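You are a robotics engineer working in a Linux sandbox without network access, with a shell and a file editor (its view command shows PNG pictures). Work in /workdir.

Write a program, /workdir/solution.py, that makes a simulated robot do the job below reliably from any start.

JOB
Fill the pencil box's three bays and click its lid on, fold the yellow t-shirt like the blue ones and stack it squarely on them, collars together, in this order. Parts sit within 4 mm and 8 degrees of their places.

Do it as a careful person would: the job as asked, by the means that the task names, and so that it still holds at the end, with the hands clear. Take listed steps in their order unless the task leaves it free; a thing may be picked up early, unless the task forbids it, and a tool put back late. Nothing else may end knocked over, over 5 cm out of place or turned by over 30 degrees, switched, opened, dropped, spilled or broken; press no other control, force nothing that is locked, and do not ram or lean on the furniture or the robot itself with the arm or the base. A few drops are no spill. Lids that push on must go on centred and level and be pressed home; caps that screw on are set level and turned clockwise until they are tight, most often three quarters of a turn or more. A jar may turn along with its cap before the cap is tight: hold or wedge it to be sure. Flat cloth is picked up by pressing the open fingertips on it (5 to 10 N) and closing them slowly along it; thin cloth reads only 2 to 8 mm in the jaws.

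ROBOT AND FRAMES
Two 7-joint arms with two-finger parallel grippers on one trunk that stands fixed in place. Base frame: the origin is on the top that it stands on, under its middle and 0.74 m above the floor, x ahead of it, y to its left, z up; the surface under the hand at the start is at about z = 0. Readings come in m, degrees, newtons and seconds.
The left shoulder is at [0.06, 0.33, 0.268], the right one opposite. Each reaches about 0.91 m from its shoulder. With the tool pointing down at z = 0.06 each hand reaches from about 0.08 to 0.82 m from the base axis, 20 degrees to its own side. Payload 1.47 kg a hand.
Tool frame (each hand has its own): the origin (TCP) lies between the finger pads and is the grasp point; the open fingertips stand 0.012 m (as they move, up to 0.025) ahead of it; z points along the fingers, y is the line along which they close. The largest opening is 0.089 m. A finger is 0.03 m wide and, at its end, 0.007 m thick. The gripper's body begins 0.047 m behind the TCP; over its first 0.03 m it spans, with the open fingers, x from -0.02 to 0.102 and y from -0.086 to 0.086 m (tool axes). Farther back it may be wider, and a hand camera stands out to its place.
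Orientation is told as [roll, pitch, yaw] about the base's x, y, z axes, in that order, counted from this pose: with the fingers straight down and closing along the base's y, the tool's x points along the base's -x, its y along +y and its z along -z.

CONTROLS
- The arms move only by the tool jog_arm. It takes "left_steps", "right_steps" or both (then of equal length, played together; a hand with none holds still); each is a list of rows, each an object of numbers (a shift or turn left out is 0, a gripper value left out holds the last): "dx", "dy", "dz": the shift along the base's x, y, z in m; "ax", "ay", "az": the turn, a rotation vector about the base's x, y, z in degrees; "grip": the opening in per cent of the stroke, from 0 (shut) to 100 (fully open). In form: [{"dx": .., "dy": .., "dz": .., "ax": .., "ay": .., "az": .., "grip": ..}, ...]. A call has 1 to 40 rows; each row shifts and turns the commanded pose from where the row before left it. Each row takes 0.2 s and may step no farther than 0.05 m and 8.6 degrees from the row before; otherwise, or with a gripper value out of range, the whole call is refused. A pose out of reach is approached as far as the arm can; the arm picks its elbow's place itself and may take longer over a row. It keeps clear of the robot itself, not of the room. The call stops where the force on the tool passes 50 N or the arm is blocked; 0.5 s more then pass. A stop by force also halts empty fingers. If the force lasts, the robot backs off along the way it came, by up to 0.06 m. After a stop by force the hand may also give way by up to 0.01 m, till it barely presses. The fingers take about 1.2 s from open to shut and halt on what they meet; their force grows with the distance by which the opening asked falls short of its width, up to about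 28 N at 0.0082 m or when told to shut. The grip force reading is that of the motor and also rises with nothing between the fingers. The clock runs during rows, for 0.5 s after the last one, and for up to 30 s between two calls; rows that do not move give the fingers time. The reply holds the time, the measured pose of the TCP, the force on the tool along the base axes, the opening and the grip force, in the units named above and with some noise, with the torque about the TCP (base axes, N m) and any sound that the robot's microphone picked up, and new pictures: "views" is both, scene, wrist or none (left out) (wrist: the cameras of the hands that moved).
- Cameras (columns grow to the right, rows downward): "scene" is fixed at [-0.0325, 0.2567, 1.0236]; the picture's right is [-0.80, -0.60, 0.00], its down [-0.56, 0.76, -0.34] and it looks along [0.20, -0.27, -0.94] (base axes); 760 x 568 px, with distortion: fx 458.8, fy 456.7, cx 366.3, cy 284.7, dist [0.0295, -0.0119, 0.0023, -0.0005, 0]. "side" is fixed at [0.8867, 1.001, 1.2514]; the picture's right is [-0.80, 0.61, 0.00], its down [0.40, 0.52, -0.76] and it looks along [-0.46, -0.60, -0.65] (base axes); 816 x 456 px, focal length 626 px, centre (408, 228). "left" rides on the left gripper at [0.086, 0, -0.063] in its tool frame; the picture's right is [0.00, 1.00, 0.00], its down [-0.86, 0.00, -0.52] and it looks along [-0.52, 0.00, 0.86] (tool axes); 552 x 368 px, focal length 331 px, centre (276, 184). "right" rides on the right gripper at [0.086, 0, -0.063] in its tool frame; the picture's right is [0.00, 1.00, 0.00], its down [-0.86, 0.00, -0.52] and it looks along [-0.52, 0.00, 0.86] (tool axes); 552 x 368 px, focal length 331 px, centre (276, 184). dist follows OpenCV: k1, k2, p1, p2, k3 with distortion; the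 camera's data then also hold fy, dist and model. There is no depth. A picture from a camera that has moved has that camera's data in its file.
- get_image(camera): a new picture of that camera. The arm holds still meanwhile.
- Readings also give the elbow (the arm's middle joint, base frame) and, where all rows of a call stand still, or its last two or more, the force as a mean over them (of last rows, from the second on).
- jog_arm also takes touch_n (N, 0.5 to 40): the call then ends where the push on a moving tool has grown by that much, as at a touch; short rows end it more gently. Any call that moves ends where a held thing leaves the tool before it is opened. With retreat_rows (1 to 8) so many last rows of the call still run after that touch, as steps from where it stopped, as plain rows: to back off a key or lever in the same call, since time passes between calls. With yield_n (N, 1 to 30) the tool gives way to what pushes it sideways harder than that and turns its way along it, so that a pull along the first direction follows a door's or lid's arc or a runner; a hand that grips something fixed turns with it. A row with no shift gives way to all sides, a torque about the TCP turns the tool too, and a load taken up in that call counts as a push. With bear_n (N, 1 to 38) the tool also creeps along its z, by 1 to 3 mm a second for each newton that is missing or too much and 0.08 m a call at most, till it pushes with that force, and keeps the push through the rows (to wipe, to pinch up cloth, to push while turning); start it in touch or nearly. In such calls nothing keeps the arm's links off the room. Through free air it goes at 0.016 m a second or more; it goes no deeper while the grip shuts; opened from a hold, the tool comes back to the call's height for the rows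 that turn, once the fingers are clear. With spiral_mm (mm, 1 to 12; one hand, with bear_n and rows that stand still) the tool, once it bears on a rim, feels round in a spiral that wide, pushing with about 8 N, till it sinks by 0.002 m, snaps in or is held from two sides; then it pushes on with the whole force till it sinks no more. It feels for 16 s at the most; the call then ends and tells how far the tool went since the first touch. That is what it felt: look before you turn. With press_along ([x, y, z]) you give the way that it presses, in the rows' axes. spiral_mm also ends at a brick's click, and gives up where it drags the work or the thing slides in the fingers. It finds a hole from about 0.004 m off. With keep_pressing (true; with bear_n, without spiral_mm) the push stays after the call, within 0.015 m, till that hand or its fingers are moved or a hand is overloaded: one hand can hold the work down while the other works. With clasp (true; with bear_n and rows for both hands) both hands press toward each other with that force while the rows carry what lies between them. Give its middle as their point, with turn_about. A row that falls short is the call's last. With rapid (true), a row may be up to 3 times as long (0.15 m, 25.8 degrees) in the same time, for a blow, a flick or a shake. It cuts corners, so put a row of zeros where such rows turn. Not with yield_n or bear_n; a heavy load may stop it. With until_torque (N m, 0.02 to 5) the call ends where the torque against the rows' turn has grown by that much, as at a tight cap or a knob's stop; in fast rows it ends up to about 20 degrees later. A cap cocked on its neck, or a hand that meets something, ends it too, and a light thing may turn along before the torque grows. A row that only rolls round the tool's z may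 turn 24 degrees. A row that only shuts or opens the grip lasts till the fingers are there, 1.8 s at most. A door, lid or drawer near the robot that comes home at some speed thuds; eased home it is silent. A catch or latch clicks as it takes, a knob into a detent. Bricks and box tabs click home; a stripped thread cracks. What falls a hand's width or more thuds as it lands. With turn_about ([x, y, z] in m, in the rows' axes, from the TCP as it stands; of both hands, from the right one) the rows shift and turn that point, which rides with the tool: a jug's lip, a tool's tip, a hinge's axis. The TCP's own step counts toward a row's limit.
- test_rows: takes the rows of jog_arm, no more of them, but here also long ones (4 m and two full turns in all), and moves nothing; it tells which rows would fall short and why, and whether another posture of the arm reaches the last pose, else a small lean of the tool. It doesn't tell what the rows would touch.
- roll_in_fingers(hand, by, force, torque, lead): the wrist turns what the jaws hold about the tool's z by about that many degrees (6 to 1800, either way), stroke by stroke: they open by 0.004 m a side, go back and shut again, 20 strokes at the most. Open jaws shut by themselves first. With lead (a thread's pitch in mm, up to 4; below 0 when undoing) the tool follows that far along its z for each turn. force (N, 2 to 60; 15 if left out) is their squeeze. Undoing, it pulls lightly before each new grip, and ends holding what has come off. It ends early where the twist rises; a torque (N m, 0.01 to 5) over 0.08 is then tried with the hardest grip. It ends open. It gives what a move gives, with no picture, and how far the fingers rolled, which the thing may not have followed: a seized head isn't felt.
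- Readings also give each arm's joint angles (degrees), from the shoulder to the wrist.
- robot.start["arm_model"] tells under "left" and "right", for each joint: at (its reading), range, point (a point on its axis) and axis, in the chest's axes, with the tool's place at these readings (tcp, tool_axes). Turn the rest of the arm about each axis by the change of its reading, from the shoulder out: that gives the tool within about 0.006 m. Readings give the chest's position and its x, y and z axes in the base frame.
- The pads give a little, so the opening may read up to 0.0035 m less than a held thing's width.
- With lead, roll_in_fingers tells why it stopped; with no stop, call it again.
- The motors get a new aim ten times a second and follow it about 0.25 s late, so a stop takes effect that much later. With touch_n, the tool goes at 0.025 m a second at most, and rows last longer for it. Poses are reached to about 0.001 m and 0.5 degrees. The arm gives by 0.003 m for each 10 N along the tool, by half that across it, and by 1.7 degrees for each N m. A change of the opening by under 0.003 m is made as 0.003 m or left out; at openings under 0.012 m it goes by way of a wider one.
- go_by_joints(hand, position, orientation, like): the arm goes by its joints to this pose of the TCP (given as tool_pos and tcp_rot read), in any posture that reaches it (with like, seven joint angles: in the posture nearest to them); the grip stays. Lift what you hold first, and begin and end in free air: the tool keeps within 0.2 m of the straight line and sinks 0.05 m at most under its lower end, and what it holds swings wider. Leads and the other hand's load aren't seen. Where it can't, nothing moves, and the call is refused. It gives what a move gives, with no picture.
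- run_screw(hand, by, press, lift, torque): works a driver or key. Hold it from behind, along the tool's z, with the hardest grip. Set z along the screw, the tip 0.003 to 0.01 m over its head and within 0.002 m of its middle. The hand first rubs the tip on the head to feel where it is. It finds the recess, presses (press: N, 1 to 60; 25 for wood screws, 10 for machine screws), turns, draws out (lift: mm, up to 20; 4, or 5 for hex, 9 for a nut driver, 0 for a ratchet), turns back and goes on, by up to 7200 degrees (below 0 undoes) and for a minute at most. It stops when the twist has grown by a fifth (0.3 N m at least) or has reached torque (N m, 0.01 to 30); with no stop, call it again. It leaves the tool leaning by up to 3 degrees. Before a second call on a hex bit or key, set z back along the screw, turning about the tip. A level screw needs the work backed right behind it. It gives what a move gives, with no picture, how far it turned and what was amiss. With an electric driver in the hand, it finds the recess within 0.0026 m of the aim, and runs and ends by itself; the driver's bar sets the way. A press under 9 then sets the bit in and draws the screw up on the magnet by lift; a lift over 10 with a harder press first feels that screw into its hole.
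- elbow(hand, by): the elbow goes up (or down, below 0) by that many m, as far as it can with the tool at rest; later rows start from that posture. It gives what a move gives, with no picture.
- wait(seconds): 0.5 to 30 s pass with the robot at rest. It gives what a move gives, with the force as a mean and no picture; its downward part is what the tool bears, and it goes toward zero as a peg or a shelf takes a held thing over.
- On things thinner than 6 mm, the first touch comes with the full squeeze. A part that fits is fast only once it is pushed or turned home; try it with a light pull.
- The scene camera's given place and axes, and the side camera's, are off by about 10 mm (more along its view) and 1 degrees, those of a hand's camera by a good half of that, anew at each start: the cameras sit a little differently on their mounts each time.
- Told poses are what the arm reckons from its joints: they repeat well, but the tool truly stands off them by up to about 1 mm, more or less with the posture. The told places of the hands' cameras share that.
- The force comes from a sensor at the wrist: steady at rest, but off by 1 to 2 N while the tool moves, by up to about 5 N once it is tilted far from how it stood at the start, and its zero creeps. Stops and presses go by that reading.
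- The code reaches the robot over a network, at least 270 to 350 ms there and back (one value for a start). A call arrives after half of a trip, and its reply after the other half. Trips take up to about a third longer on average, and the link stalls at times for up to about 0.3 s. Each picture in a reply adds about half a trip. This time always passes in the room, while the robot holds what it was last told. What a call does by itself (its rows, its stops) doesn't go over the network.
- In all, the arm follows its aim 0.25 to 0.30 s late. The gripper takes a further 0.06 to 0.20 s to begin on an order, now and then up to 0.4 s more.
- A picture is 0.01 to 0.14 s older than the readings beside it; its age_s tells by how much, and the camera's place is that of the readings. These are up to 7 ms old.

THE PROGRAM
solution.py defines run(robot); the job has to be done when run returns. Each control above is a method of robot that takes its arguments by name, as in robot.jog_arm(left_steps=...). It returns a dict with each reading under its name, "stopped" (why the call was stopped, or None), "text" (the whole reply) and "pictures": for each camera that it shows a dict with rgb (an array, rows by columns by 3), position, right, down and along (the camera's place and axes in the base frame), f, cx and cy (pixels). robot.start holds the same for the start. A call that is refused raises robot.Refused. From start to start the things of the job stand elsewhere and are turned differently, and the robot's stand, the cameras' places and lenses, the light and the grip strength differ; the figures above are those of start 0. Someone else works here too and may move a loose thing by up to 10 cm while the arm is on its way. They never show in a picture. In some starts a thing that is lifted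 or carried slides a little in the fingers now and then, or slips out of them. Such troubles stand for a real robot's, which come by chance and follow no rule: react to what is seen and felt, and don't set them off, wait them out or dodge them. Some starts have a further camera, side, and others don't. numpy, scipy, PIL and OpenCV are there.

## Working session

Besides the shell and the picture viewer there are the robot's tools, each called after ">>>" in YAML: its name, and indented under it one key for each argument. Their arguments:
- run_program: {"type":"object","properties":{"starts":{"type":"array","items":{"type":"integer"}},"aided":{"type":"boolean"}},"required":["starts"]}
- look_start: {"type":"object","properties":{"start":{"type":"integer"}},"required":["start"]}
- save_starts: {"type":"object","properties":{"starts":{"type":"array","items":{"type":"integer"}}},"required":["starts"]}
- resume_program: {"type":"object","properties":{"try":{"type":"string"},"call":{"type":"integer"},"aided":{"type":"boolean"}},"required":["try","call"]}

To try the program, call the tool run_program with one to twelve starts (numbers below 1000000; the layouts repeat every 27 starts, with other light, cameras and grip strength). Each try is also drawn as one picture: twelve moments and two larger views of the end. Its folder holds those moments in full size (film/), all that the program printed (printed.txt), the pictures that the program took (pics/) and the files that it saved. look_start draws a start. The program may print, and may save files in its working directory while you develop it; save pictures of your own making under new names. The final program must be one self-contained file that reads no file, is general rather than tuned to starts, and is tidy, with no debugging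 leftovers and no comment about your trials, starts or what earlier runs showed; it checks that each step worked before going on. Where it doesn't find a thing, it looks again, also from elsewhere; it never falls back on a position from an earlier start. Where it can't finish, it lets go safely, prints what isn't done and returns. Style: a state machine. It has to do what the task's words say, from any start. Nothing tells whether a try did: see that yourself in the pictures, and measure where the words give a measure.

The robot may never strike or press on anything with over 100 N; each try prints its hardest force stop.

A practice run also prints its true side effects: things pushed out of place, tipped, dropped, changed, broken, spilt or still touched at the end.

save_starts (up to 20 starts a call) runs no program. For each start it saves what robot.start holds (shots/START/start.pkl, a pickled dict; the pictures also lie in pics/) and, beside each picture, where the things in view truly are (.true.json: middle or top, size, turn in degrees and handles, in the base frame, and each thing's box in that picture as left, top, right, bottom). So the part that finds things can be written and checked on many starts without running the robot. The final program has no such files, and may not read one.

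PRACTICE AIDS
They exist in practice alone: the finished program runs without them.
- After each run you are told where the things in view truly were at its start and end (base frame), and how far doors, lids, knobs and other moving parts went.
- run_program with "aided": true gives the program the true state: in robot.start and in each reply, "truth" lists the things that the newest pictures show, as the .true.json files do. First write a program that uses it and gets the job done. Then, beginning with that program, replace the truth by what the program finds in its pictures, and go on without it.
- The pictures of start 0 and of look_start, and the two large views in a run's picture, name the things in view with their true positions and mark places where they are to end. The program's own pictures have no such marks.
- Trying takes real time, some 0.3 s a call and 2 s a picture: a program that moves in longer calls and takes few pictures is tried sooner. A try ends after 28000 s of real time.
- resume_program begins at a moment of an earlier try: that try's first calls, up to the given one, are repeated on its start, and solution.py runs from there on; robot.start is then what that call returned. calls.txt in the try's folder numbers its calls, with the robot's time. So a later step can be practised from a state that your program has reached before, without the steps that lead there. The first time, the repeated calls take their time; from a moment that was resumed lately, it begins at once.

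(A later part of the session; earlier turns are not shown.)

```bash
cd /workdir; cat src/60_laundry.py exp/dev.py exp/c1.py exp/p1.py; cat tools/mock2.py tools/env.py
```

```text
# ---------------------------------------------------------------- folding and stacking the yellow shirt

class Laundry:
    """Knows where the yellow shirt and the pile lie, and works on the shirt."""

    def __init__(self, rig, bench, heap):
        self.rig, self.bench, self.middle = rig, bench, heap
        self.pile = None
        mast = bench.into((0, 0))[0]
        self.roomy = 1 if mast < BENCH[1, 0] / 2 else -1
        away, back, angle = (0.585, 0.535, 188) if self.roomy > 0 else (-0.5, 0.58, -20)
        self.bed = Place(bench.out((mast + away, back)), bench.angle + np.radians(angle))
        self.frame = self.bed
        self.mark_heap()

    def mark_heap(self):
        self.rig.heaps["shirt"] = (at_height(self.middle, 0.0), at_height(self.middle, 0.03), 0.085)

    # looking

    def see(self, outline, distance, z=0.004):
        shape = Shape(look(self.rig, at_height(outline, z), distance), np.mean(outline, 0)[:2], z)
        self.middle = shape.middle
        shirt(self.rig)
        return shape

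    def see_spread(self):
        """Look at the spread shirt, and set its frame by the hem and the sides."""
        shape = self.see(self.frame.out(SHIRT * 1.04 - (0.01, 0)), 0.53)
        left, right = (self.frame.out(shape.tip(self.frame, (-1, side))) for side in (1, -1))
        self.frame = Place((left + right) / 2, angle_of(left - right) - np.pi / 2)
        return shape

    def look_at_pile(self, near):
        self.pile = find_pile(look(self.rig, ring(near, 0.17, PILE_HEIGHT), 0.36), near, 0.3)
        if self.pile:
            self.rig.heaps["pile"] = (*at_height(self.pile.out([(-0.06, 0), (0.06, 0)]), -0.1), 0.17)
        return self.pile

    # handling

    def together(self, plans, rows, **options):
        return self.rig.jog({plan.hand: rows for plan in plans}, **options)

    def reach(self, plans, opening, heights):
        """Bring the opened fingers down over the cloth, through these heights."""
        rig = self.rig
        rig.stand_clear(other_hand(plans[0].hand), plans[0].postures[:1 if len(plans) > 1 else None])
        for plan in plans:
            rig.travel(plan)
        self.together(plans, [grip_row(opening)])
        unhindered(rig.jog(rig.rows({plan.hand: [(plan.poses[1][0] + UP * z, plan.poses[1][1]) for z in heights] for plan in plans})))

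    def carry(self, plans, first, last, step=0.048):
        reply = self.rig.jog(self.rig.rows({plan.hand: plan.poses[first:last] for plan in plans}, step), most=16)
        unhindered(reply)

    def let_go(self, plans, opening):
        rows = self.rig.rows({plan.hand: plan.poses[-1:] for plan in plans}, 0.04)
        self.rig.jog({hand: [grip_row(opening)] + rows[hand] for hand in rows})

    def pinch(self, plans, opening):
        self.reach(plans, opening, (0.016, 0.006, 0.002))
        self.together(plans, [{}, {}, grip_row(opening / 2), grip_row(0.0)], bear_n=7, press_along=[0, 0, -1])
        if min(self.rig.width(plan.hand) for plan in plans) < 0.001:
            self.together(plans, [grip_row(opening)])
            self.carry(plans, 0, 1)
            raise Setback("a pinch took no cloth")

    def work(self, strokes, opening=0.03):
        plans = plan_strokes(self.rig, strokes)
        self.pinch(plans, opening)
        self.carry(plans, 2, -1)
        self.let_go(plans, 0.035)

    def slide(self, point, ridge, moves, height):
        """Press the open fingers on cloth and slide it through moves of (point, turn)."""
        plan, = plan_strokes(self.rig, [Stroke(point, ridge, [(to, height, turn, None) for to, turn in moves], 0.8, height=height)])
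        self.reach([plan], WIDE_OPEN, (0.02, 0.005, -0.004))
        rows = self.rig.rows({plan.hand: plan.poses[3:-1]}, 0.03, {plan.hand: plan.poses[1]})[plan.hand]
        self.rig.jog({plan.hand: [{}, {}] + rows}, most=24, bear_n=3, press_along=[0, 0, -1])
        self.rig.follow(plan.hand, plan.poses[-1:])

    # the steps

    def fetch(self):
        """Drag the heap to the middle of the bed, turned so that each hand has one of its ends."""
        shape = self.see(ring(self.middle, 0.14), 0.38, 0.03)
        goal = self.bed.out((0.26, 0))
        via = self.bench.out((self.bench.into(goal)[0], self.bench.into((0, 0))[1])) if self.roomy > 0 else (goal + shape.middle) / 2
        turn = np.radians(-50 if self.roomy > 0 else 20)
        plans = plan_strokes(self.rig, [Stroke(shape.middle, self.bench.angle + 0.35, [(via, 0.03, 0.0, UPRIGHT), (goal, 0.03, turn, UPRIGHT)],
                                               1.5, height=0.03, hover=0.11)])
        self.reach(plans, 0.06, (0.02, 0.0))
        self.together(plans, [grip_row(0.0)])
        self.carry(plans, 3, -1, 0.03)
        self.let_go(plans, 0.06)
        self.middle = goal
        self.mark_heap()

    def spread(self):
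        shape = self.see(ring(self.middle, 0.16), 0.38)
        ends = max(product(shape.corners(), repeat=2), key=lambda pair: np.linalg.norm(pair[0].xy - pair[1].xy))
        ends = sorted(ends, key=lambda end: self.bed.into(end.xy)[1])
        self.work([spreading(end, side, self.bed) for end, side in zip(ends, (-1, 1))], 0.027)
        del self.rig.heaps["shirt"]
        self.frame = self.bed

    def fold_side(self, shape, side):
        frame = self.frame
        hem = shape.tip(frame, (-1, side)) + (0.018, -side * 0.021)
        cuff = shape.tip(frame, (0.25, side), CUFF * (1, side), 0.13)
        cloth = frame.into(shape.points)
        cuff = cuff + unit(cloth[np.linalg.norm(cloth - cuff, axis=1) < 0.03].mean(0) - cuff) * 0.022
        log('SIDE', side, hem, cuff)
        self.work(side_fold(frame, [hem, cuff], side * PACKET[1] / 2))

    def fold_half(self):
        frame = self.frame
        shape = self.see(frame.out(list(product((-0.02, 0.45), (-0.12, 0.12)))), 0.45, 0.008)
        tips = {(end, side): shape.tip(frame, (end, side * 1.4)) for end, side in product((1, -1), (1, -1))}
        log('HALF', tips)
        hem, top = (frame.out((tips[end, 1] + tips[end, -1]) / 2) for end in (-1, 1))
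        self.frame = Place(hem, angle_of(top - hem))
        self.work(half_fold(self.frame, [self.frame.into(frame.out(tips[1, side])) - (0.018, side * 0.014) for side in (1, -1)]), 0.035)
        self.frame = Place(self.frame.out((PACKET[0] / 2, 0)), self.frame.angle + np.pi)

    def see_packet(self, z):
        """Look at the folded shirt. Its frame is now at its middle, headed toward the collar. Gives its size."""
        shape = self.see(ring(self.frame.xy, 0.165), 0.36, z + 0.012)
        angle = self.frame.angle + wrap(rectangle(shape.points)[0].angle - self.frame.angle, np.pi / 2)
        self.frame, size = extents(shape.points, angle)
        log('PACKET', self.frame, size, shape.area / size.prod())
        return size

    def line_up(self):
        """Slide the folded shirt to where the way onto the pile begins."""
        self.see_packet(0.0)
        if self.roomy > 0:
            goal = Place(self.pile.out((0.28, 0)), self.pile.angle)
        else:
            gate = self.rig.arms["right"].shoulder[:2]
            goal = Place(Place(gate * 0.48, angle_of(gate) + np.pi / 2).out((0.17, 0)), angle_of(gate) + np.pi / 2)
        self.slide(self.frame.xy, self.frame.angle + np.pi / 2, [(goal.xy, wrap(goal.angle - self.frame.angle))], 0.01)
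        self.frame = goal

    def stack(self):
        length = self.see_packet(0.0)[0]
        frame, pile = self.frame, self.pile
        turn, back = wrap(pile.angle - frame.angle), heading(pile.angle)
        held = 0.037 - length / 2
        way = [(frame.out((held, 0)), 0.06, 0.0, heading(frame.angle) * 0.3)]
        if self.roomy > 0:
            way += [(pile.out((x, 0)), z, turn, back * 0.5) for x, z in ((0.15, 0.11), (0.0, 0.11))]
        else:
            way += [(frame.out((-0.12, 0)), 0.15, 0.0, UPRIGHT), (frame.out((-0.22, 0)), 0.17, 0.0, UPRIGHT)]
            way += [(pile.out((x, 0)), z, turn, back * lean) for x, z, lean in ((0.13, 0.23, 0), (0.07, 0.19, 0.2), (-0.03, 0.12, 0.5))]
        way += [(pile.out((held - 0.012, 0)), PILE_HEIGHT + 0.015, turn, back * 0.5)]
        plans = plan_strokes(self.rig, [Stroke(frame.out((held - 0.02, 0)), frame.angle + np.pi / 2, way, 0.0)])
        self.reach(plans, 0.05, (0.03, 0.015, 0.008))
        dx, dy = heading(frame.angle) * 0.02 / 3
        self.together(plans, [{}, {}] + [dict(grip_row(opening), dx=dx, dy=dy) for opening in (0.035, 0.02, 0.0)],
                      bear_n=7, press_along=[0, 0, -1])
        self.carry(plans, 3, -1, 0.035)
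        self.let_go(plans, 0.04)
        self.frame = pile

import time, pickle, os, sys, builtins
_T0=time.time()
_LOG=sys.stdout if 'START' in os.environ else open('log.txt','w',buffering=1)
def log(*a): builtins.print(*a,file=_LOG)
START=int(os.environ['START']) if 'START' in os.environ else int(os.getcwd().split('start')[-1].split('_')[0])
if 'View' not in globals():
    class View:
        def __init__(s,p): s.p=p
_call=Rig.call
_n=[0]
def _logged(self,control,**a):
    t=time.time(); _n[0]+=1
    try: r=_call(self,control,**a)
    except Setback as e:
        log('  #%d'%_n[0],e); raise
    hs=[h for h in HANDS if a.get('hand')==h or h+'_steps' in a]
    log('  #%d %s real %.1f (%.0f) t=%s'%(_n[0],control,time.time()-t,time.time()-_T0,r.get('time_s')),(r.get('stopped') or '')[:90],*[(h[0],r[h+'_tool_pos'],r[h+'_wrist_force'],r[h+'_gripper_width']) for h in hs if h+'_tool_pos' in r],*[(k,r[k]) for k in r if 'sound' in k or 'heard' in k or 'short' in k],'CLICK'*('click' in r['text']),'THUD'*('thud' in r['text']))
    if 'START' not in os.environ:
        with open('calls.pkl','ab') as f: pickle.dump((control,a,{k:v for k,v in r.items() if k!='pictures'}),f)
    return r
Rig.call=_logged
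def setup(robot):
    if 'arm_model' not in robot.start:
        log('no arm model'); robot.start['arm_model']=pickle.load(open('/workdir/shots/0/start.pkl','rb'))['arm_model']
    rig=Rig(robot)
    sys.path.insert(0,'/workdir/tools'); import cam
    th=cam.truth(START%27)
    lid=th['pencil box lid']; a=np.radians(lid['yaw'])
    table=Place(Place(lid['centre'],a).out((0,-0.05)),a)
    u,v=heading(a),heading(a+np.pi/2)
    rig.walls=[(u,u@table.out((-0.37,0))),(-v,-v@table.out((0,0.54)))]
    return rig,table,th
def shirt(rig):
    for t in rig.now.get('truth',[]):
        if t['name']=='yellow t-shirt':
            log('    shirt',{k:t[k] for k in t if k not in('name','corners','box')}); return t

NAMES={'eraser':'school eraser','glue stick':'small glue stick','highlighter':'flat highlighter','lid':'pencil box lid'}
def tplace(rig,name):
    for t in rig.now.get('truth',[]):
        if t['name']==name: return Place(t['centre'],np.radians(t['yaw'])),t
    return None,None
def diff(a,b):
    return a and b and (b.into(a.xy)*1e3).round(1).tolist()+[round(float(np.degrees(wrap(a.angle-b.angle,np.pi))),1)]
def audit(rig,what,item,a,b,*more):
    if what=='over':
        if 'truth' not in rig.now: return
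        rig.picture(a); T,t=tplace(rig,NAMES[item.name]); B=tplace(rig,'pencil box')[0] or getattr(audit,'box',None)
        log('AUDIT over',item.name,diff(T,B and bay_of(item,B)),t and (t['tilt'],t['foot_top_z'])); return
    T,t=tplace(rig,NAMES[item.name] if item else 'pencil box')
    if not item and T: audit.box=T
    log('AUDIT',what,item and item.name,'new',diff(a,T),'old',diff(b,T),'new-old',diff(a,b),t and t['foot_top_z'],*[np.round(m,1).tolist() for m in more])
def guarded(f):
    def run(robot):
        try: f(robot)
        except Exception:
            import traceback; log(traceback.format_exc())
    return run
MOCK='START' in os.environ
_ps=plan_strokes
def plan_strokes(rig,strokes,hands=HANDS):
    plans=_ps(rig,strokes,hands)
    log('PLANS',[(p.hand[0],round(float(p.cost),1),[int(np.degrees(np.arccos(min(1,-a[2,2])))) for _,a in p.poses[2:-1]]) for p in plans]); return plans
def survey(robot):
    rig=Rig(robot); scene=View(robot.start['pictures']['scene'])
    board=find_board(scene); bench=find_bench([scene],Place(board.out((-0.2,-0.27)),board.angle))
    A=np.radians(135 if wrap(bench.angle)>0 else -135); u=bench.into((0,0))[0]
    bench=Place(-turn2(A)@[0.39+round((u-0.39)/0.05)*0.05,0.365 if A>0 else 0.265],A)
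    u,v=heading(bench.angle),heading(bench.angle+np.pi/2)
    rig.walls=[(u,u@bench.out((-0.165,0))),(-v,-v@bench.out((0,0.81))),(-u,-u@bench.out((1.33,0)))]
    for h in HANDS: rig.mountings[h]=fit_fingers([View(robot.start['pictures'][h])])[0]
    L=Laundry(rig,bench,scene.blobs('shirt',0.03,step=0.004)[0].mean(0))
    return rig,bench,L
def flap(L,shape,k):
    rig,F=L.rig,L.frame
    fold=shape.tip(F,(1,0),(0.33,0),0.07)[0]; log('FLAP',k,F,L.bed.into(F.xy),np.degrees(wrap(F.angle-L.bed.angle)),'fold',fold)
    if fold>0.41: return
    x=2*fold+0.01-0.39
    if k in (0,3):
        ys=(0.075,-0.075) if k==0 else (0.06,)
        st=[Stroke(F.out((x,y)),F.angle+np.pi/2,arch(F,(x,y),(0.39,y),0.7,0.6,0.012),lean=heading(F.angle-np.sign(y)*np.pi/2)*0.35*(k==0)) for y in ys]
        plans=plan_strokes(rig,st); L.reach(plans,0.028,(0.016,0.007,0.0035))
        L.together(plans,[grip_row(0.014),grip_row(0.0)]); L.carry(plans,2,-1); L.let_go(plans,0.035)
    else:
        x0,z=(2*fold+0.01-0.385,0.004) if k==1 else (2*fold+0.01-0.47,0.0035)
        x1=0.385 if k==1 else 0.40
        plans=plan_strokes(rig,[Stroke(F.out((x0,0)),F.angle,[(F.out((x1,0)),0.0,0,None)],0.0),Stroke(F.out((0.03,0)),F.angle,[(F.out((0.03,0)),0.0,0,None)],0.0,lean=heading(F.angle)*0.4)])
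        pin,mov=sorted(plans,key=lambda p:F.into(p.poses[3][0])[0])
        L.reach(plans,WIDE_OPEN,(0.02,0.0,z-0.011))
        rig.jog({pin.hand:[{},{}]},bear_n=12,press_along=[0,0,-1],keep_pressing=True)
        rows=rig.rows({mov.hand:mov.poses[3:-1]},0.03,{mov.hand:mov.poses[1]})[mov.hand]
        if k==1: rig.jog({mov.hand:[{}]+rows},bear_n=2.5,press_along=[0,0,-1])
        else: rig.jog({mov.hand:rows})
        L.carry(plans,-1,None)
def centred(L):
    shape=L.see_spread(); F=L.frame
    tips=[shape.tip(F,(1,0.1*s),COLLAR*(1,s),0.05) for s in (1,-1)]; log('COLLAR',tips,'area',shape.area,'cuffs',[shape.tip(F,(0.25,s),CUFF*(1,s),0.13) for s in (1,-1)])
    ok=min(t[0] for t in tips)>0.41
    if ok: L.frame=Place(F.xy,F.angle+angle_of(tips[0]+tips[1]))
    return shape,ok
@guarded
def run(robot):
    rig,bench,L=survey(robot); k=ORDER.index(START) if START in ORDER else 0
    L.look_at_pile(bench.out((0.97,0.195))); log('PILE',L.pile,[(t['centre'],t['yaw']) for t in rig.now.get('truth',[]) if 'folded' in t['name']])
    L.fetch(); L.spread()
    flap(L,L.see_spread(),k%4)
    shape,ok=centred(L)
    if not ok:
        flap(L,shape,[1,0,0,3][k%4]); shape,ok=centred(L)
    if not ok: return
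    L.fold_side(shape,1)
    L.fold_side(L.see(L.frame.out(SHIRT*1.04-(0.01,0)),0.53),-1)
    L.fold_half(); L.line_up(); L.stack(); L.see_packet(PILE_HEIGHT)
ORDER=[1,2,4,7,5,6,0,3,12,13,26,8]
@guarded
def run(robot):
    rig=Rig(robot); scene=View(robot.start['pictures']['scene'])
    board=find_board(scene); bench=find_bench([scene],Place(board.out((-0.2,-0.27)),board.angle))
    u,v=heading(bench.angle),heading(bench.angle+np.pi/2)
    rig.walls=[(u,u@bench.out((-0.165,0))),(-v,-v@bench.out((0,0.8))),(-u,-u@bench.out((1.33,0)))]
    c=scene.blobs('shirt',0.03,step=0.004)[0].mean(0); rig.heaps['shirt']=(at_height(c,0),at_height(c,0.03),0.09)
    for h in HANDS: rig.mountings[h]=fit_fingers([View(robot.start['pictures'][h])])[0]
    desk=Desk(rig,bench,board); log(desk.note(scene))
    view=look(rig,ring(board.out((0,-.05)),0.2),0.45)
    desk.board=find_board(view,board.xy) or board; log(board,desk.board,desk.note(view))
    if not desk.box: desk.search('box')
    for h in HANDS: desk.calibrate(h); log('MOUNT',h,(rig.mountings[h]*1e3).round(1),desk.hands)
    for item in ITEMS+[LID]:
        if item is LID: log('MISPLACED',[i.name for i in desk.misplaced()])
        for attempt in range(3):
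            try:
                if item.name not in desk.places: desk.search(item.name)
                hand=desk.put_on_box(item)
                if hand:
                    log('TOP',item.name,hand,desk.press(hand,0.029,30) if item is LID else desk.feel_top(hand,item.height+0.016)); break
                log('ASIDE',item.name)
            except Setback as e:
                log('SETBACK',e)
                for h in HANDS:
                    if 0.005<rig.width(h) and rig.now[h+'_grasp_force']>8:
                        desk.feel_down(h,tip_height(rig.pose(h)),3,0.004); rig.grip(h,rig.width(h)+0.008)
                    if tip_height(rig.pose(h))<0.08: rig.shift(h,UP*(0.085-tip_height(rig.pose(h))))
    look(rig,box_outline(desk.box),0.2,slant=heading(desk.box.angle-np.pi/2)*0.8)
"""Dry run of the cloth chain with drawn shapes."""
import sys,os,time,numpy as np
os.environ['OMP_NUM_THREADS']='1'
sys.path.insert(0,'/workdir/tools')
from mock import Mock
import cv2
for i in sys.argv[1:]:
    os.environ['START']=i; print('=====',i); t0=time.time()
    G={}; exec(open('/workdir/solution.py').read(),G); Place=G['Place']; L=G['Laundry']; st={'poly':None}
    class V:
        def __init__(s,poly): s.poly=poly
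        def mask(s,c): return None
        def sample(s,im,grid):
            o=grid[0,0,:2]; d=grid[0,1,0]-o[0]; m=np.zeros(grid.shape[:2],np.uint8); cv2.fillPoly(m,[((s.poly-o)/d).astype(np.int32)],1); return m
    def see(self,outline,distance,z=0.004):
        G['look'](self.rig,G['at_height'](outline,z),distance)
        who=sys._getframe(1).f_code.co_name
        if who=='fetch': poly=G['ring'](np.array(self.rig.now['truth'][[t['name'] for t in self.rig.now['truth']].index('yellow t-shirt')]['centre'][:2]),0.1)[:,:2]
        elif who=='spread': poly=Place(self.middle,self.bench.angle+np.radians(-50 if self.roomy>0 else 20)).out([(-.16,-.03),(-.09,-.1),(.02,-.11),(.09,0),(.125,.055),(.06,.11),(-.06,.06)])
        elif who=='fold_half': poly=self.frame.out([(0,-.09),(.415,-.09),(.437,-.05),(.437,.05),(.415,.09),(0,.09)])
        elif who=='see_packet': poly=self.frame.out([(-.11,-.09),(.11,-.09),(.11,.09),(-.11,.09)])
        else:
            P=G['SHIRT'].copy()
            if not st['poly']: P[:,0]=np.minimum(P[:,0],0.322); st['poly']=1
            poly=self.frame.out(P)
        sh=G['Shape'](V(poly),poly.mean(0)); self.middle=sh.middle; return sh
    L.see=see
    def lap(self,near):
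        G['look'](self.rig,G['ring'](near,0.17,0.048),0.36); self.pile=Place(near,self.bench.angle+np.pi/2+float(os.environ.get('PA',0)))
    L.look_at_pile=lap
    G['run'](Mock(int(i)%27,G)); print('cpu',time.time()-t0)
import runpy,os,sys,time,numpy as np
os.environ.setdefault('START','1'); os.environ['OMP_NUM_THREADS']='1'
sys.path.insert(0,'/workdir/tools')
from mock import Mock
import cam
exec(open('/workdir/solution.py').read())
def world(i):
    global START
    START=i
    return setup(Mock(i%27,globals()))
def show(plans):
    return plans and [(p.hand[0],round(float(p.cost),1),[int(np.degrees(np.arccos(min(1,-a[2,2])))) for _,a in p.poses[2:-1]]) for p in plans]
np.set_printoptions(suppress=True,linewidth=200)
def world2(s):
    rig,T,th=world(s); A=np.radians(135 if T.angle>0 else -135); u=(T.xy@-heading(A))+0.2
    bench=Place(-turn2(A)@[0.39+round((u-0.39)/0.05)*0.05,0.365 if A>0 else 0.265],A)
    u,v=heading(bench.angle),heading(bench.angle+np.pi/2)
    rig.walls=[(u,u@bench.out((-0.165,0))),(-v,-v@bench.out((0,0.81))),(-u,-u@bench.out((1.33,0)))]
    rig.now['truth']=list(th.values())
    return rig,bench,T,th
```

```bash
cd /workdir; cat src/32_box.py src/34_items.py
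```

```text
# ---------------------------------------------------------------- the pencil box, and the hand cameras' true mounting

# The outline of the right open finger as the hand camera sees it, in the tool frame.
FINGER = np.array([(0.0147, 0.051, 0.012), (0.0147, 0.045, 0.012), (-0.015, 0.045, 0.012), (-0.015, 0.045, -0.015)])
MOUNTING_SPREAD = np.array([0.007] * 3 + [0.005] * 3)


def bay_corners(bay):
    x0, y0, x1, y1 = bay
    return np.array([(x0, y0), (x1, y0), (x1, y1), (x0, y1)])


def box_edges(view, box):
    """The inner edges of the rims as pairs of pixels, each with its darker side on its left."""
    corners = view.project(at_height(box.out([bay_corners(bay) for bay in BAYS.values()]), RIM_HEIGHT))
    return np.stack([corners, np.roll(corners, -1, 1)], 2).reshape(-1, 2, 2)


def finger_edges(mounting):
    camera = dict(zip(("right", "down", "along"), CAMERA_AXES.T), position=CAMERA_PLACE, f=330.8, cx=276, cy=184, rgb=None)
    corners = View(camera, mounting).project([FINGER, FINGER[::-1] * [1, -1, 1]])
    return np.stack([corners[:, :-1], corners[:, 1:]], 2).reshape(-1, 2, 2)


def edge_normals(edges):
    along = edges[:, 1] - edges[:, 0]
    return along @ [[0, 1], [-1, 0]] / np.linalg.norm(along, axis=1, keepdims=True)


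def trace(view, edges, reach):
    """Where the picture steps from dark to bright within reach of the edges: edge numbers and pixels."""
    counts = (np.linalg.norm(edges[:, 1] - edges[:, 0], axis=1) / 3).astype(int) + 1
    which = np.repeat(np.arange(len(edges)), counts)
    share = np.concatenate([np.linspace(0.15, 0.85, count) for count in counts])[:, None]
    starts, normals = edges[which, 0] * (1 - share) + edges[which, 1] * share, edge_normals(edges)[which]
    offsets = np.arange(-reach - 2, reach + 2.01, 0.125)
    pixels = starts[:, None] + normals[:, None] * offsets[:, None]
    values = ndimage.map_coordinates(view.gray, [pixels[..., 1], pixels[..., 0]], order=1, cval=np.nan)
    slope = np.nan_to_num(ndimage.gaussian_filter1d(values, 5, axis=1, order=1))[:, 16:-16]
    peak = slope.argmax(1)
    found = (slope.max(1) > 0.002) & (peak > 0) & (peak < slope.shape[1] - 1)
    return which[found], pixels[found, peak[found] + 16]


def off_edges(edges, which, pixels):
    return ((pixels - edges[which, 0]) * edge_normals(edges)[which]).sum(1)


def trace_box(view, box, reach):
    which, pixels = trace(view, box_edges(view, box), reach)
    seen = picture_margin(pixels) > -10
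    return which[seen], pixels[seen]


def fit_box(view, box):
    """The box's place from its rims, starting at a rough one, and the share of each rim edge that fits."""
    for reach in (4, 2.5, 2):
        traced = trace_box(view, box, reach)
        if len(traced[0]) < 30:
            return box, np.zeros(12)
        fit = optimize.least_squares(lambda p: off_edges(box_edges(view, Place(p, p[2])), *traced), [*box.xy, box.angle],
                                     loss="cauchy", f_scale=0.6, x_scale=[0.001, 0.001, 0.01])
        box = Place(fit.x, fit.x[2])
    edges = box_edges(view, box)
    wanted = np.linalg.norm(edges[:, 1] - edges[:, 0], axis=1) / 3 + 0.5
    return box, np.bincount(traced[0][np.abs(fit.fun) < 1.3], minlength=12) / wanted


def find_box(view, near, within):
    """The pencil box, found by the pattern of its bright rims; None if it doesn't show."""
    step = 0.0015
    points = grid_points(Place(near, 0), within + 0.08, step)
    gray = view.sample(view.gray, at_height(points, RIM_HEIGHT))
    gray = cv2.GaussianBlur(np.log(np.where(gray > 0, gray, 1) + 0.1), (0, 0), 0.7)
    lines = np.minimum(cv2.morphologyEx(gray, cv2.MORPH_TOPHAT, disc(3)), 0.3)
    patch = grid_points(Place((0, 0), 0), 0.08, step)
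    inner = (slice(len(patch) // 2, -(len(patch) // 2)),) * 2
    spread = np.sqrt(cv2.blur(lines ** 2, patch.shape[:2]) - cv2.blur(lines, patch.shape[:2]) ** 2 + 1e-4)[inner]
    found = []
    for angle in np.radians(np.arange(0, 180, 3)):
        local = Place((0, 0), angle).into(patch)
        rims = (np.abs(local) < BOX_HALF).all(-1)
        for bay in BAYS.values():
            rims &= ~((local > bay[:2]) & (local < bay[2:])).all(-1)
        rims = cv2.GaussianBlur(rims.astype(np.float32), (0, 0), 0.9)
        match = cv2.matchTemplate(lines, (rims - rims.mean()) / rims.std() / rims.size, cv2.TM_CCORR) / spread
        found.append((match.max(), Place(points[inner].reshape(-1, 2)[match.argmax()], angle)))
    score, box = max(found, key=lambda entry: entry[0])
    box, shares = max((fit_box(view, Place(box.xy, box.angle + turn)) for turn in (0, np.pi)), key=lambda f: f[1].sum())
    find_box.info = score, shares
    return box if score > 0.3 and np.median(shares) > 0.6 else None


def fit_fingers(views):
    """The mounting of a hand camera as far as its view of the open fingers tells it, and the fingers' traced edges."""
    mounting = np.zeros(6)
    for reach in (45, 20, 8, 3):
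        traced = [np.concatenate(part) for part in zip(*(trace(view, finger_edges(mounting), reach) for view in views))]
        mounting = optimize.least_squares(lambda m: np.r_[off_edges(finger_edges(m), *traced), 8 * m / MOUNTING_SPREAD],
                                          mounting, loss="soft_l1", f_scale=reach / 6, x_scale=0.01).x
    return mounting, traced


def find_mounting(views, near):
    """How a hand camera truly sits, so that its fingers and the box near a point fit all its pictures.

    Gives the mounting and the number of pictures that agree with it."""
    mounting, fingers = fit_fingers(views)
    views = [View(view.picture, mounting) for view in views]
    seen = [(view, box) for view in views if (box := find_box(view, near, 0.05))]
    if not seen:
        return mounting, 0
    rims = [(view.picture, trace_box(view, box, 2)) for view, box in seen]

    def rim_misses(p):
        return [off_edges(box_edges(View(picture, p[:6]), Place(p[6:], p[8])), *traced) for picture, traced in rims]

    def misses(p):
        return np.concatenate([off_edges(finger_edges(p[:6]), *fingers), *rim_misses(p), 3 * p[:6] / MOUNTING_SPREAD])

    fit = optimize.least_squares(misses, np.r_[mounting, seen[0][1].xy, seen[0][1].angle], loss="soft_l1", x_scale=0.01).x
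    find_mounting.info = fingers, rims, fit
    return fit[:6], sum(np.percentile(np.abs(miss), 80) < 2.5 for miss in rim_misses(fit))


# ---------------------------------------------------------------- finding the school things

def end_contrast(view, item, band, z):
    """How well the item's plain ends stand out from the ground beside them, if its coloured band lies at this place."""
    score = 0.0
    for x in item.ends:
        patches = [grid_points(Place(band.out((x - np.mean(item.band), y)), band.angle), 0.002, 0.001)
                   for y in (0, 0.015, -0.015)]
        end, *sides = (np.log(view.sample(view.balanced, at_height(patch, z)).mean((0, 1)) + 0.05) for patch in patches)
        score += np.linalg.norm(sides - end, axis=1).min()
    return score


def locate(view, item, near, within, ground):
    """The place of an item near a point, or None. ground gives the height of what it lies on at a point."""
    step = 0.0004 if within < 0.15 else 0.0015
    band = np.array([(x, y * item.width / 2, z) for x in item.band for y in (-1, 1) for z in (0, item.height)])
    z = ground(near) + item.height * 0.75
    for points in view.blobs(item.colour, z, near, within, step):
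        if not 0.4 < len(points) * step ** 2 / np.ptp(item.band) / item.width < 3.2:
            continue
        angle = rectangle(points)[0].angle
        fits = []
        for turn in np.radians([0, 90, 180, 270]):
            seen, size = extents(points, angle + turn)
            place = Place(seen.xy, seen.angle)
            for _ in range(3):
                corners = at_height(place.out(band[:, :2]), band[:, 2] + ground(place.xy))
                expected, expected_size = extents(view.on_plane(view.project(corners), z), place.angle, 0)
                place = Place(place.xy + seen.xy - expected.xy, place.angle)
            misfit = np.abs(size - expected_size).max()
            fits.append((end_contrast(view, item, seen, z) - 25 * misfit, misfit, place))
        _, misfit, place = max(fits, key=lambda fit: fit[0])
        locate.info = misfit
        if misfit < 0.004 + 0.012 * view.position[2] + 0.03 * item.length:
            return place
    return None


def box_outline(box):
    return at_height(LID.footprint(box), RIM_HEIGHT)


def bay_of(item, box):
    if item is LID:
        return box
    return Place(box.out(bay_corners(BAYS[item.name]).mean(0)), box.angle)


def same_place(first, second, distance, degrees):
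    return (np.linalg.norm(first.xy - second.xy) < distance
            and abs(wrap(first.angle - second.angle, np.pi)) < np.radians(degrees))
```

```bash
cd /workdir; cat src/40_desk.py; cat tools/mock.py tools/looks.py tools/shots.py tools/pic.sh tools/m.py
```

```text
# ---------------------------------------------------------------- filling and closing the pencil box

def holding_pose(item, xy, side, lean, bottom):
    """The tool's pose when it holds an item by the middle, with the item's underside at the height bottom."""
    drawn_back = np.interp(item.span, [0.035, 0.05, 0.065, 0.089], [-0.001, 0.001, 0.004, 0.011])
    return tip_pose(at_height(xy, bottom + item.grip_height - drawn_back), side, (heading(side) * lean).T)


class Desk:
    """Knows where the school things lie, and moves them."""
    HOVER = 0.075

    def __init__(self, rig, bench, board):
        self.rig, self.bench, self.board = rig, bench, board
        self.box = None
        self.places = {}
        self.hands = []

    def ground(self, xy):
        if self.box and (np.abs(self.box.into(xy)) < BOX_HALF).all():
            return FLOOR_HEIGHT
        return BOARD_HEIGHT if np.abs(self.board.into(xy)).max() < BOARD_SIZE / 2 else 0.0

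    # looking

    def note(self, view, within=0.45):
        """Remember all that a wide picture shows, and give the names."""
        found = {item.name: locate(view, item, self.board.xy, within, self.ground) for item in ITEMS + [LID]}
        found = {name: place for name, place in found.items() if place}
        self.places.update(found)
        box = find_box(view, self.board.xy, 0.34) if "dist" not in view.picture else None
        self.box = box or self.box
        return list(found) + ["box"] * bool(box)

    def search(self, name):
        """Look over the bench from one place after another till the thing shows."""
        for offset in ((0, -0.05), (0, -0.18), (0, 0.16), (-0.16, 0), (0.18, -0.05), (0.3, 0.2)):
            try:
                if name in self.note(look(self.rig, ring(self.board.out(offset), 0.2), 0.45)):
                    return
            except Refusal:
                continue
        if name not in self.note(self.rig.picture("scene"), 0.8):
            raise Setback("the %s is nowhere to be seen" % name)

    def calibrate(self, hand):
        """Find how the hand's camera sits. Only hands for which that works out handle the school things."""
        views, radial = [], angle_of(self.box.xy - self.rig.arms[hand].shoulder[:2])
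        for distance, slant, side in ((0.34, 0, -1.6), (0.25, 0.3, -0.5), (0.25, -0.3, 0.6), (0.2, 0, 1.6)):
            try:
                views.append(look(self.rig, box_outline(self.box), distance, [hand],
                                  slant=heading(radial + np.pi / 2) * slant, side=radial + np.pi + side))
            except Refusal:
                continue
        self.rig.mountings[hand], agreeing = find_mounting(views or [self.rig.picture(hand)], self.box.xy)
        if agreeing >= 3:
            self.hands.append(hand)

    def close_look(self, hand, item):
        for attempt in range(2):
            old = self.places[item.name]
            view = look(self.rig, at_height(item.footprint(old), item.height), 0.17 + 0.3 * item.length, [hand])
            place = locate(view, item, old.xy, 0.13, self.ground)
            if not place:
                self.search(item.name)
                continue
            self.places[item.name] = place
            if np.linalg.norm(place.xy - old.xy) < 0.025:
                return place
        raise Setback("no clear view of the %s" % item.name)

    def look_at_box(self, hand):
        for attempt in range(3):
            old = self.box
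            view = look(self.rig, box_outline(old), 0.2, [hand])
            box = find_box(view, old.xy, 0.04)
            if not box:
                self.search("box")
                continue
            self.box = box
            if np.linalg.norm(box.xy - old.xy) < 0.025:
                return view
        raise Setback("no clear view of the pencil box")

    # planning

    def plan_move(self, hand, item, target):
        """A way to take an item from where it lies to a place. The tags hold the camera's side and the tool's lean."""
        source = self.places[item.name]
        flips, leans = (g.ravel() for g in np.meshgrid([0, np.pi], np.linspace(-1, 1, 7) * item.most_lean))
        sides = source.angle + item.turn + flips
        spots = source.xy - (heading(sides) * leans).T * 0.1
        first = (*holding_pose(item, spots, sides, leans, self.HOVER), 12 * np.abs(leans), np.column_stack([sides, leans]))

        def beside_target(pose, tag):
            turned, across = (g.ravel() for g in np.meshgrid(target.angle + item.turn + np.array([0, np.pi]), [0.085, -0.085]))
            spots = target.out(np.column_stack([0 * across, across]))
            return (*holding_pose(item, spots, turned, tag[1], self.HOVER), 0.1 * np.abs(wrap(turned - tag[0])),
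                    np.column_stack([turned, np.full(4, tag[1])]))

        def over(place, bottom, back=0.0):
            return lambda pose, tag: (*holding_pose(item, place.xy - heading(tag[0]) * tag[1] * back, tag[:1], tag[1], bottom),
                                      np.zeros(1), tag[None])

        stages = [over(source, 0.0), over(source, self.HOVER, 0.1), beside_target,
                  over(target, 0.04), over(target, 0.005), over(target, self.HOVER)]
        self.rig.cargo = item.length / 2
        plan = self.rig.plan(hand, first, stages)
        if not plan or plan.cost > 2.5:
            plan = self.rig.plan(hand, first, stages, width=40, wild=60) or plan
        self.rig.cargo = 0.0
        return plan

    def best_hand(self, item, target):
        plans = [plan for hand in self.hands if (plan := self.plan_move(hand, item, target))]
        return min(plans, key=lambda plan: plan.cost).hand if plans else None

    def free_places(self, item):
        """Bare, level places for an item, nearest to the box first."""
        spots = grid_points(Place(self.box.xy, self.bench.angle), 0.4, 0.025).reshape(-1, 2)
        along, back = self.bench.into(spots).T
        room = [along, back, BENCH[2, 1] - back, np.linalg.norm(np.maximum(np.abs(self.board.into(spots)) - BOARD_SIZE / 2, 0), axis=1)]
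        others = [(LID, self.box)] + [(other, self.places[other.name]) for other in ITEMS + [LID]
                                      if other.name != item.name and other.name in self.places]
        room += [segment_distance(spots, *place.out([(-other.length / 2, 0), (other.length / 2, 0)])) - other.width / 2
                 for other, place in others]
        room += [segment_distance(at_height(spots, 0.05), a, b) - radius - 0.06
                 for a, b, radius in self.rig.posts() + list(self.rig.heaps.values())]
        spots = spots[np.min(room, 0) > item.length / 2 + 0.02]
        spots = spots[np.argsort(np.linalg.norm(spots - self.box.xy, axis=1))]
        return [Place(spot, self.box.angle) for spot in spots[:60:5]]

    # handling

    def feel_down(self, hand, depth, force=3.0, step=0.0015):
        """Lower the hand till it touches. Gives how far it sank before the touch."""
        height = self.rig.pose(hand)[0][2]
        self.rig.shift(hand, -UP * depth, step, touch_n=force)
        return height - self.rig.pose(hand)[0][2]

    def feel_top(self, hand, highest):
        """The height of what lies under the shut fingertips; they come back up afterwards."""
        rig, start = self.rig, self.rig.pose(hand)
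        rig.grip(hand, 0.0)
        rig.shift(hand, UP * (highest + 0.003 - tip_height(rig.pose(hand))))
        self.feel_down(hand, highest - 0.008)
        top = tip_height(rig.pose(hand))
        rig.follow(hand, [start])
        return top

    def lies_level(self, item):
        place = self.places[item.name]
        grounds = [self.ground(point) for point in outline_points(item.footprint(place), 0.005)[0]]
        return FLOOR_HEIGHT not in grounds and max(grounds) == self.ground(place.xy)

    def check_held(self, hand, item):
        if not -0.005 < self.rig.width(hand) - item.span < 0.0035:
            raise Setback("the %s is not properly in the fingers" % item.name)

    def pick(self, plan, item, level):
        rig, hand, place = self.rig, plan.hand, self.places[item.name]
        rig.stand_clear(other_hand(hand), plan.postures)
        rig.travel(plan)
        rig.settle_on(hand, plan.poses[0])
        again = locate(rig.picture(hand), item, place.xy, 0.13, self.ground)
        audit(rig, "hover", item, again, place)
        if not again or np.linalg.norm(again.xy - place.xy) > (0.004 if level else 0.012):
            raise Setback("the %s is no longer where it was" % item.name)
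        bottom = self.ground(place.xy) if level else max(self.feel_top(hand, item.height + 0.03) - item.height - 0.002, 0)
        rig.grip(hand, item.span + (0.008 if level else 0.012))
        drop = item.height - item.grip_height + 0.012
        above = plan.poses[1][0] + UP * (bottom + drop), plan.poses[1][1]
        rig.settle_on(hand, above)
        if self.feel_down(hand, drop, 4.0, 0.003) < drop - (0.002 if level else 0.004):
            raise Setback("something is in the way of the fingers at the %s" % item.name)
        rig.jog({hand: [grip_row(item.span - 0.001), grip_row(0.0), {}]})
        self.check_held(hand, item)
        rig.follow(hand, [above, plan.poses[2]], 0.02)
        unhindered(rig.follow(hand, [plan.poses[3]], 0.035))
        self.check_held(hand, item)

    def lay_aside(self, item, level):
        """Put an item on a bare place, from which it can be taken squarely."""
        for item, target in product([item, *item.awkward_grips()], self.free_places(item)):
            hand = self.best_hand(item, target)
            if hand:
                break
        else:
            raise Setback("no hand can take the %s" % item.name)
        self.close_look(hand, item)
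        plan = self.plan_move(hand, item, target)
        if not plan:
            raise Setback("no way to move the %s" % item.name)
        self.pick(plan, item, level)
        self.rig.follow(hand, [plan.poses[4]])
        self.feel_down(hand, 0.046, 3.0, 0.002)
        self.places[item.name] = target
        self.let_go(plan, item)

    def let_go(self, plan, item):
        self.rig.jog({plan.hand: [{"dz": 0.0007}, grip_row(item.span + 0.006), {}]})
        self.rig.follow(plan.hand, [plan.poses[-1]], 0.02)

    def lower_into_box(self, plan, item):
        """Lower the held item past the box's rims, feeling round a little where it catches on them."""
        rig, hand, planned = self.rig, plan.hand, bay_of(item, self.box)
        rig.settle_on(hand, plan.poses[3])
        box, shares = fit_box(rig.picture(hand), self.box)
        audit(rig, "aim", None, box, self.box, shares)
        if np.sort(shares)[-4] < 0.6 or not same_place(box, self.box, 0.004, 2):
            return False
        position, axes = plan.poses[5]
        position = position + UP * (RIM_HEIGHT + 0.003 - 0.005)
        rig.follow(hand, [plan.poses[4]])
        if item is LID:
            rig.settle_on(hand, (position + UP * 0.012, axes))
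            if self.feel_down(hand, 0.012) < 0.0105:
                return False
        for offset in ((0, 0), (1.6, 0), (-1.6, 0), (0, 1.2), (0, -1.2), (3.4, 0), (-3.4, 0)):
            rig.settle_on(hand, (position + at_height(planned.out(np.array(offset) / 1000) - planned.xy, 0.0), axes))
            if offset == (0, 0):
                audit(rig, "over", item, hand, self.box)
            self.check_held(hand, item)
            if self.feel_down(hand, 0.0135, 3.0, 0.001) > 0.0052:
                return True
            rig.shift(hand, UP * (position[2] - rig.pose(hand)[0][2]))
        return False

    def put_on_box(self, item):
        """Take an item to its place in or on the box and let go of it there. Gives the hand."""
        hand = self.best_hand(item, bay_of(item, self.box))
        if hand:
            self.look_at_box(hand)
            self.close_look(hand, item)
        if not hand or not self.lies_level(item):
            self.lay_aside(item, self.lies_level(item))
            return None
        plan = self.plan_move(hand, item, bay_of(item, self.box))
        if not plan:
            raise Setback("no way to move the %s" % item.name)
        self.pick(plan, item, True)
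        if not self.lower_into_box(plan, item):
            self.rig.follow(hand, [plan.poses[k] for k in (6, 3, 2)])
            raise Setback("the %s did not go into its place" % item.name)
        self.places[item.name] = bay_of(item, self.box)
        self.let_go(plan, item)
        return hand

    def press(self, hand, top, force):
        """Press with shut fingertips on what lies under them. Gives the height it ends at and whether it clicked."""
        rig, start = self.rig, self.rig.pose(hand)
        rig.grip(hand, 0.0)
        rig.shift(hand, UP * (top + 0.014 - tip_height(rig.pose(hand))))
        self.feel_down(hand, 0.02, 3.0, 0.002)
        heard = rig.now["text"] + rig.jog({hand: [{}] * 10}, bear_n=force, press_along=[0, 0, -1])["text"]
        rig.shift(hand, UP * (top + 0.008 - tip_height(rig.pose(hand))))
        self.feel_down(hand, 0.014, 2.0, 0.001)
        height = tip_height(rig.pose(hand))
        rig.follow(hand, [start])
        return height, "click" in heard

    def misplaced(self):
        """The items that a look from above doesn't show in their bays."""
        view = self.look_at_box(self.hands[0])
        places = {item: locate(view, item, self.box.xy, 0.1, self.ground) for item in ITEMS}
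        self.places.update({item.name: place for item, place in places.items() if place})
        for item, place in places.items():
            audit(self.rig, "in", item, place, bay_of(item, self.box))
        return [item for item, place in places.items() if not (place and same_place(place, bay_of(item, self.box), 0.0035, 7))]
"""Kinematic stand-in for the robot: checks that a script plans and runs."""
import sys,os,runpy,numpy as np
sys.path.insert(0,'/workdir/tools')
from cam import start,truth
from scipy.spatial.transform import Rotation
class Mock:
    class Refused(Exception): pass
    def __init__(s,i,G):
        s.start=start(i); s.start['truth']=list(truth(i).values()); s.G=G
        s.arms={h:G['Arm'](s.start['arm_model'][h],np.array(s.start['chest position'])) for h in('left','right')}
        s.q={h:np.radians(s.start[h+'_joint angles']) for h in s.arms}; s.w={h:.0888 for h in s.arms}; s.t=0
    def reply(s,stopped=None):
        r=dict(stopped=stopped,text='',time_s=round(s.t,1),truth=s.start['truth'],pictures=s.start['pictures'])
        for h,a in s.arms.items():
            p,R=a.pose(s.q[h][None])
            r[h+'_tool_pos']=p[0].round(4).tolist(); r[h+'_tcp_rot']=Rotation.from_matrix(R[0]@np.diag([-1.,1,-1])).as_euler('xyz',degrees=True).tolist()
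            r[h+'_joint angles']=np.degrees(s.q[h]).round(1).tolist(); r[h+'_gripper_width']=s.w[h]; r[h+'_wrist_force']=[0,0,0]
        return r
    def jog_arm(s,left_steps=None,right_steps=None,touch_n=None,**k):
        for h,rows in(('left',left_steps),('right',right_steps)):
            if not rows: continue
            a=s.arms[h];p,R=a.pose(s.q[h][None]);p,R=p[0],R[0]
            for r in rows:
                p=p+[r.get(x,0) for x in('dx','dy','dz')];R=Rotation.from_rotvec([r.get(x,0) for x in('ax','ay','az')],degrees=True).as_matrix()@R
                if touch_n: p[2]=max(p[2],0.022)
                q,m=a.solve(s.q[h][None],(p,R),5);s.q[h]=q[0];s.t+=.2
                if m[0]>.003: print('FALLS SHORT',p)
                if 'grip' in r: s.w[h]=max(.004,r['grip']*.000888)
        s.t+=.9
        return s.reply()
    def go_by_joints(s,hand,position,orientation,like):
        s.t+=1+np.abs(np.radians(like)-s.q[hand]).max(); s.q[hand]=np.radians(like); return s.reply()
    def get_image(s,camera): s.t+=.6; return s.reply()
    def test_rows(s,**k): return s.reply()
    def wait(s,seconds): s.t+=seconds; return s.reply()
if __name__=='__main__':
  for i in sys.argv[1:]:
    os.environ['START']=i; print('=====',i)
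    G=runpy.run_path('/workdir/solution.py')
    try: G['run'](Mock(int(i)%27,G))
    except G['Setback'] as e: print('SETBACK',e)
import sys,glob,os,cv2,numpy as np
sys.path.insert(0,'/workdir/tools')
from cam import *
# usage: looks.py out size half run starts... : orthophotos (table frame) of the single hand pictures, one row a start
out,size,half,run=sys.argv[1],int(sys.argv[2]),float(sys.argv[3]),sys.argv[4]
sel=eval(os.environ.get('SEL','slice(None)')); cols=int(os.environ.get('COLS',0))
rows=[]
for s in sys.argv[5:]:
    d=glob.glob(f'/workdir/runs/{run}_start{s}')[0]; ims=[]
    a=np.radians(truth(int(s)%27)['pencil box lid']['yaw'])
    for f in sorted(glob.glob(d+'/pics/*_left.png')+glob.glob(d+'/pics/*_right.png')):
        if os.path.exists(f.rsplit('_',1)[0]+'_scene.png'): continue
        p=loadpic(f); rgb=p['rgb'].astype(float)
        m=(rgb[...,2]<0.45*rgb[...,0])&(rgb[...,1]>0.68*rgb[...,0])&(rgb[...,0]>70)
        n,lab,st,cen=cv2.connectedComponentsWithStats(m.astype(np.uint8))
        if n<2 or st[1:,4].max()<1500: continue
        vv,uu=np.nonzero(lab==1+np.argmax(st[1:,4]))
        ray=p['along']+np.outer((uu-p['cx'])/p['f'],p['right'])+np.outer((vv-p['cy'])/p['f'],p['down'])
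        P=(p['position']-ray*p['position'][2]/ray[:,2:])[:,:2]
        R=np.array([[np.cos(a),-np.sin(a)],[np.sin(a),np.cos(a)]]); Q=P@R; c=(Q.min(0)+Q.max(0))/2
        X,Y=np.meshgrid(np.linspace(-half,half,size),np.linspace(half,-half,size))
        W=(np.stack([X,Y],-1)+c)@R.T
        uv=proj(p,np.dstack([W,0*X+0.005])).astype(np.float32)
        im=cv2.remap(p['rgb'],uv[...,0],uv[...,1],cv2.INTER_CUBIC)[:,:,::-1].copy()
        cv2.putText(im,s+':'+os.path.basename(f)[:5],(2,12),0,.45,(0,0,255),1); ims.append(im)
    rows.append(ims[sel])
if cols:
    al=sum(rows,[]); rows=[al[k:k+cols] for k in range(0,len(al),cols)]
n=max(map(len,rows)); z=np.zeros((size,size,3),np.uint8)
cv2.imwrite(out,np.vstack([np.hstack(r+[z]*(n-len(r))) for r in rows]))
import sys,glob,os,cv2,numpy as np
sys.path.insert(0,'/workdir/tools')
from cam import *
from calls import calls
def shots(d):
    """[(file, picture, truth dict)] for the get_image calls of hand cameras"""
    C=[(a['camera'],r) for c,a,r in calls(d) if c=='get_image' and a['camera'] in('left','right')]
    F=[f for f in sorted(glob.glob(d+'/pics/*_left.png')+glob.glob(d+'/pics/*_right.png')) if not os.path.exists(f.rsplit('_',1)[0]+'_scene.png')]
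    return [(f,loadpic(f),{t['name']:t for t in r.get('truth',[])}) for f,(h,r) in zip(F[len(F)-len(C):],C)]
def plan_view(p,c,a,half,size,z=0.004):
    R=np.array([[np.cos(a),-np.sin(a)],[np.sin(a),np.cos(a)]])
    X,Y=np.meshgrid(np.linspace(-half,half,size),np.linspace(half,-half,size))
    W=np.stack([X,Y],-1)@R.T+c
    uv=proj(p,np.dstack([W,0*X+z])).astype(np.float32)-0.5
    im=cv2.remap(p['rgb'],uv[...,0],uv[...,1],cv2.INTER_CUBIC)[:,:,::-1].copy()
    def px(P):
        q=(np.array(P[:2])-c)@R; return int((q[0]+half)/2/half*size),int((half-q[1])/2/half*size)
    return im,px
def tile(ims,cols,out):
    while len(ims)%cols: ims.append(ims[0]*0)
    cv2.imwrite(out,np.vstack([np.hstack(ims[k:k+cols]) for k in range(0,len(ims),cols)]))
#!/bin/bash
# pic.sh run start pattern [nth] -> the picture taken just before the log line
d=runs/$1_start$2
ln=$(grep -n "$3" $d/log.txt | sed -n "${4:-1}p" | cut -d: -f1)
k=$(head -$ln $d/log.txt | grep -c get_image)
ls $d/pics/*.png | grep -v /000_ | sed -n "${k}p"
import sys,cv2,numpy as np,glob,os
# usage: m.py out cols width files...
out,cols,w=sys.argv[1],int(sys.argv[2]),int(sys.argv[3])
ims=[]
for f in sys.argv[4:]:
    im=cv2.imread(f); h=int(im.shape[0]*w/im.shape[1])
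    im=cv2.resize(im,(w,h),interpolation=cv2.INTER_CUBIC if w>im.shape[1] else cv2.INTER_AREA)
    cv2.putText(im,os.path.basename(f)[:-4],(4,14),0,.5,(0,0,255),1); ims.append(im)
H=max(i.shape[0] for i in ims)
ims=[np.pad(i,((0,H-i.shape[0]),(0,0),(0,0))) for i in ims]
while len(ims)%cols: ims.append(ims[0]*0)
cv2.imwrite(out,np.vstack([np.hstack(ims[k:k+cols]) for k in range(0,len(ims),cols)]))
```

>>> look_start:
  start: 12

```text
time_s: 0.0
left_tool_pos: [0.0684, 0.7301, 0.2679]
left_tcp_rot: [0.0, 0.0, 0.0]
left_wrist_force: [0.0, 0.0, 0.0]
left_wrist_torque: [0.0, 0.0, 0.0]
left_gripper_width: 0.0889
left_grasp_force: 0.1
left_joint angles: [-86.0, -14.6, -2.6, 125.5, -0.7, 69.1, 91.8]
left_elbow: [0.0559, 0.3069, 0.565]
right_tool_pos: [0.4628, 0.0124, 0.3304]
right_tcp_rot: [0.0, 0.0, 0.0]
right_wrist_force: [0.0, 0.0, 0.0]
right_wrist_torque: [0.0, 0.0, 0.0]
right_gripper_width: 0.0889
right_grasp_force: 0.1
right_joint angles: [32.2, 10.1, 9.2, 87.9, -1.6, 82.1, -138.5]
right_elbow: [0.1419, -0.2681, 0.5471]
chest position: [-0.0001, 0.0001, 0.268]
chest axes: [[1.0, 0.0, 0.0], [0.0, 1.0, 0.0], [0.0, 0.0, 1.0]]
pictures: runs/016_start12/pics/000_scene.png, runs/016_start12/pics/000_right.png, runs/016_start12/pics/000_left.png, runs/016_start12/pics/000_side.png
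```

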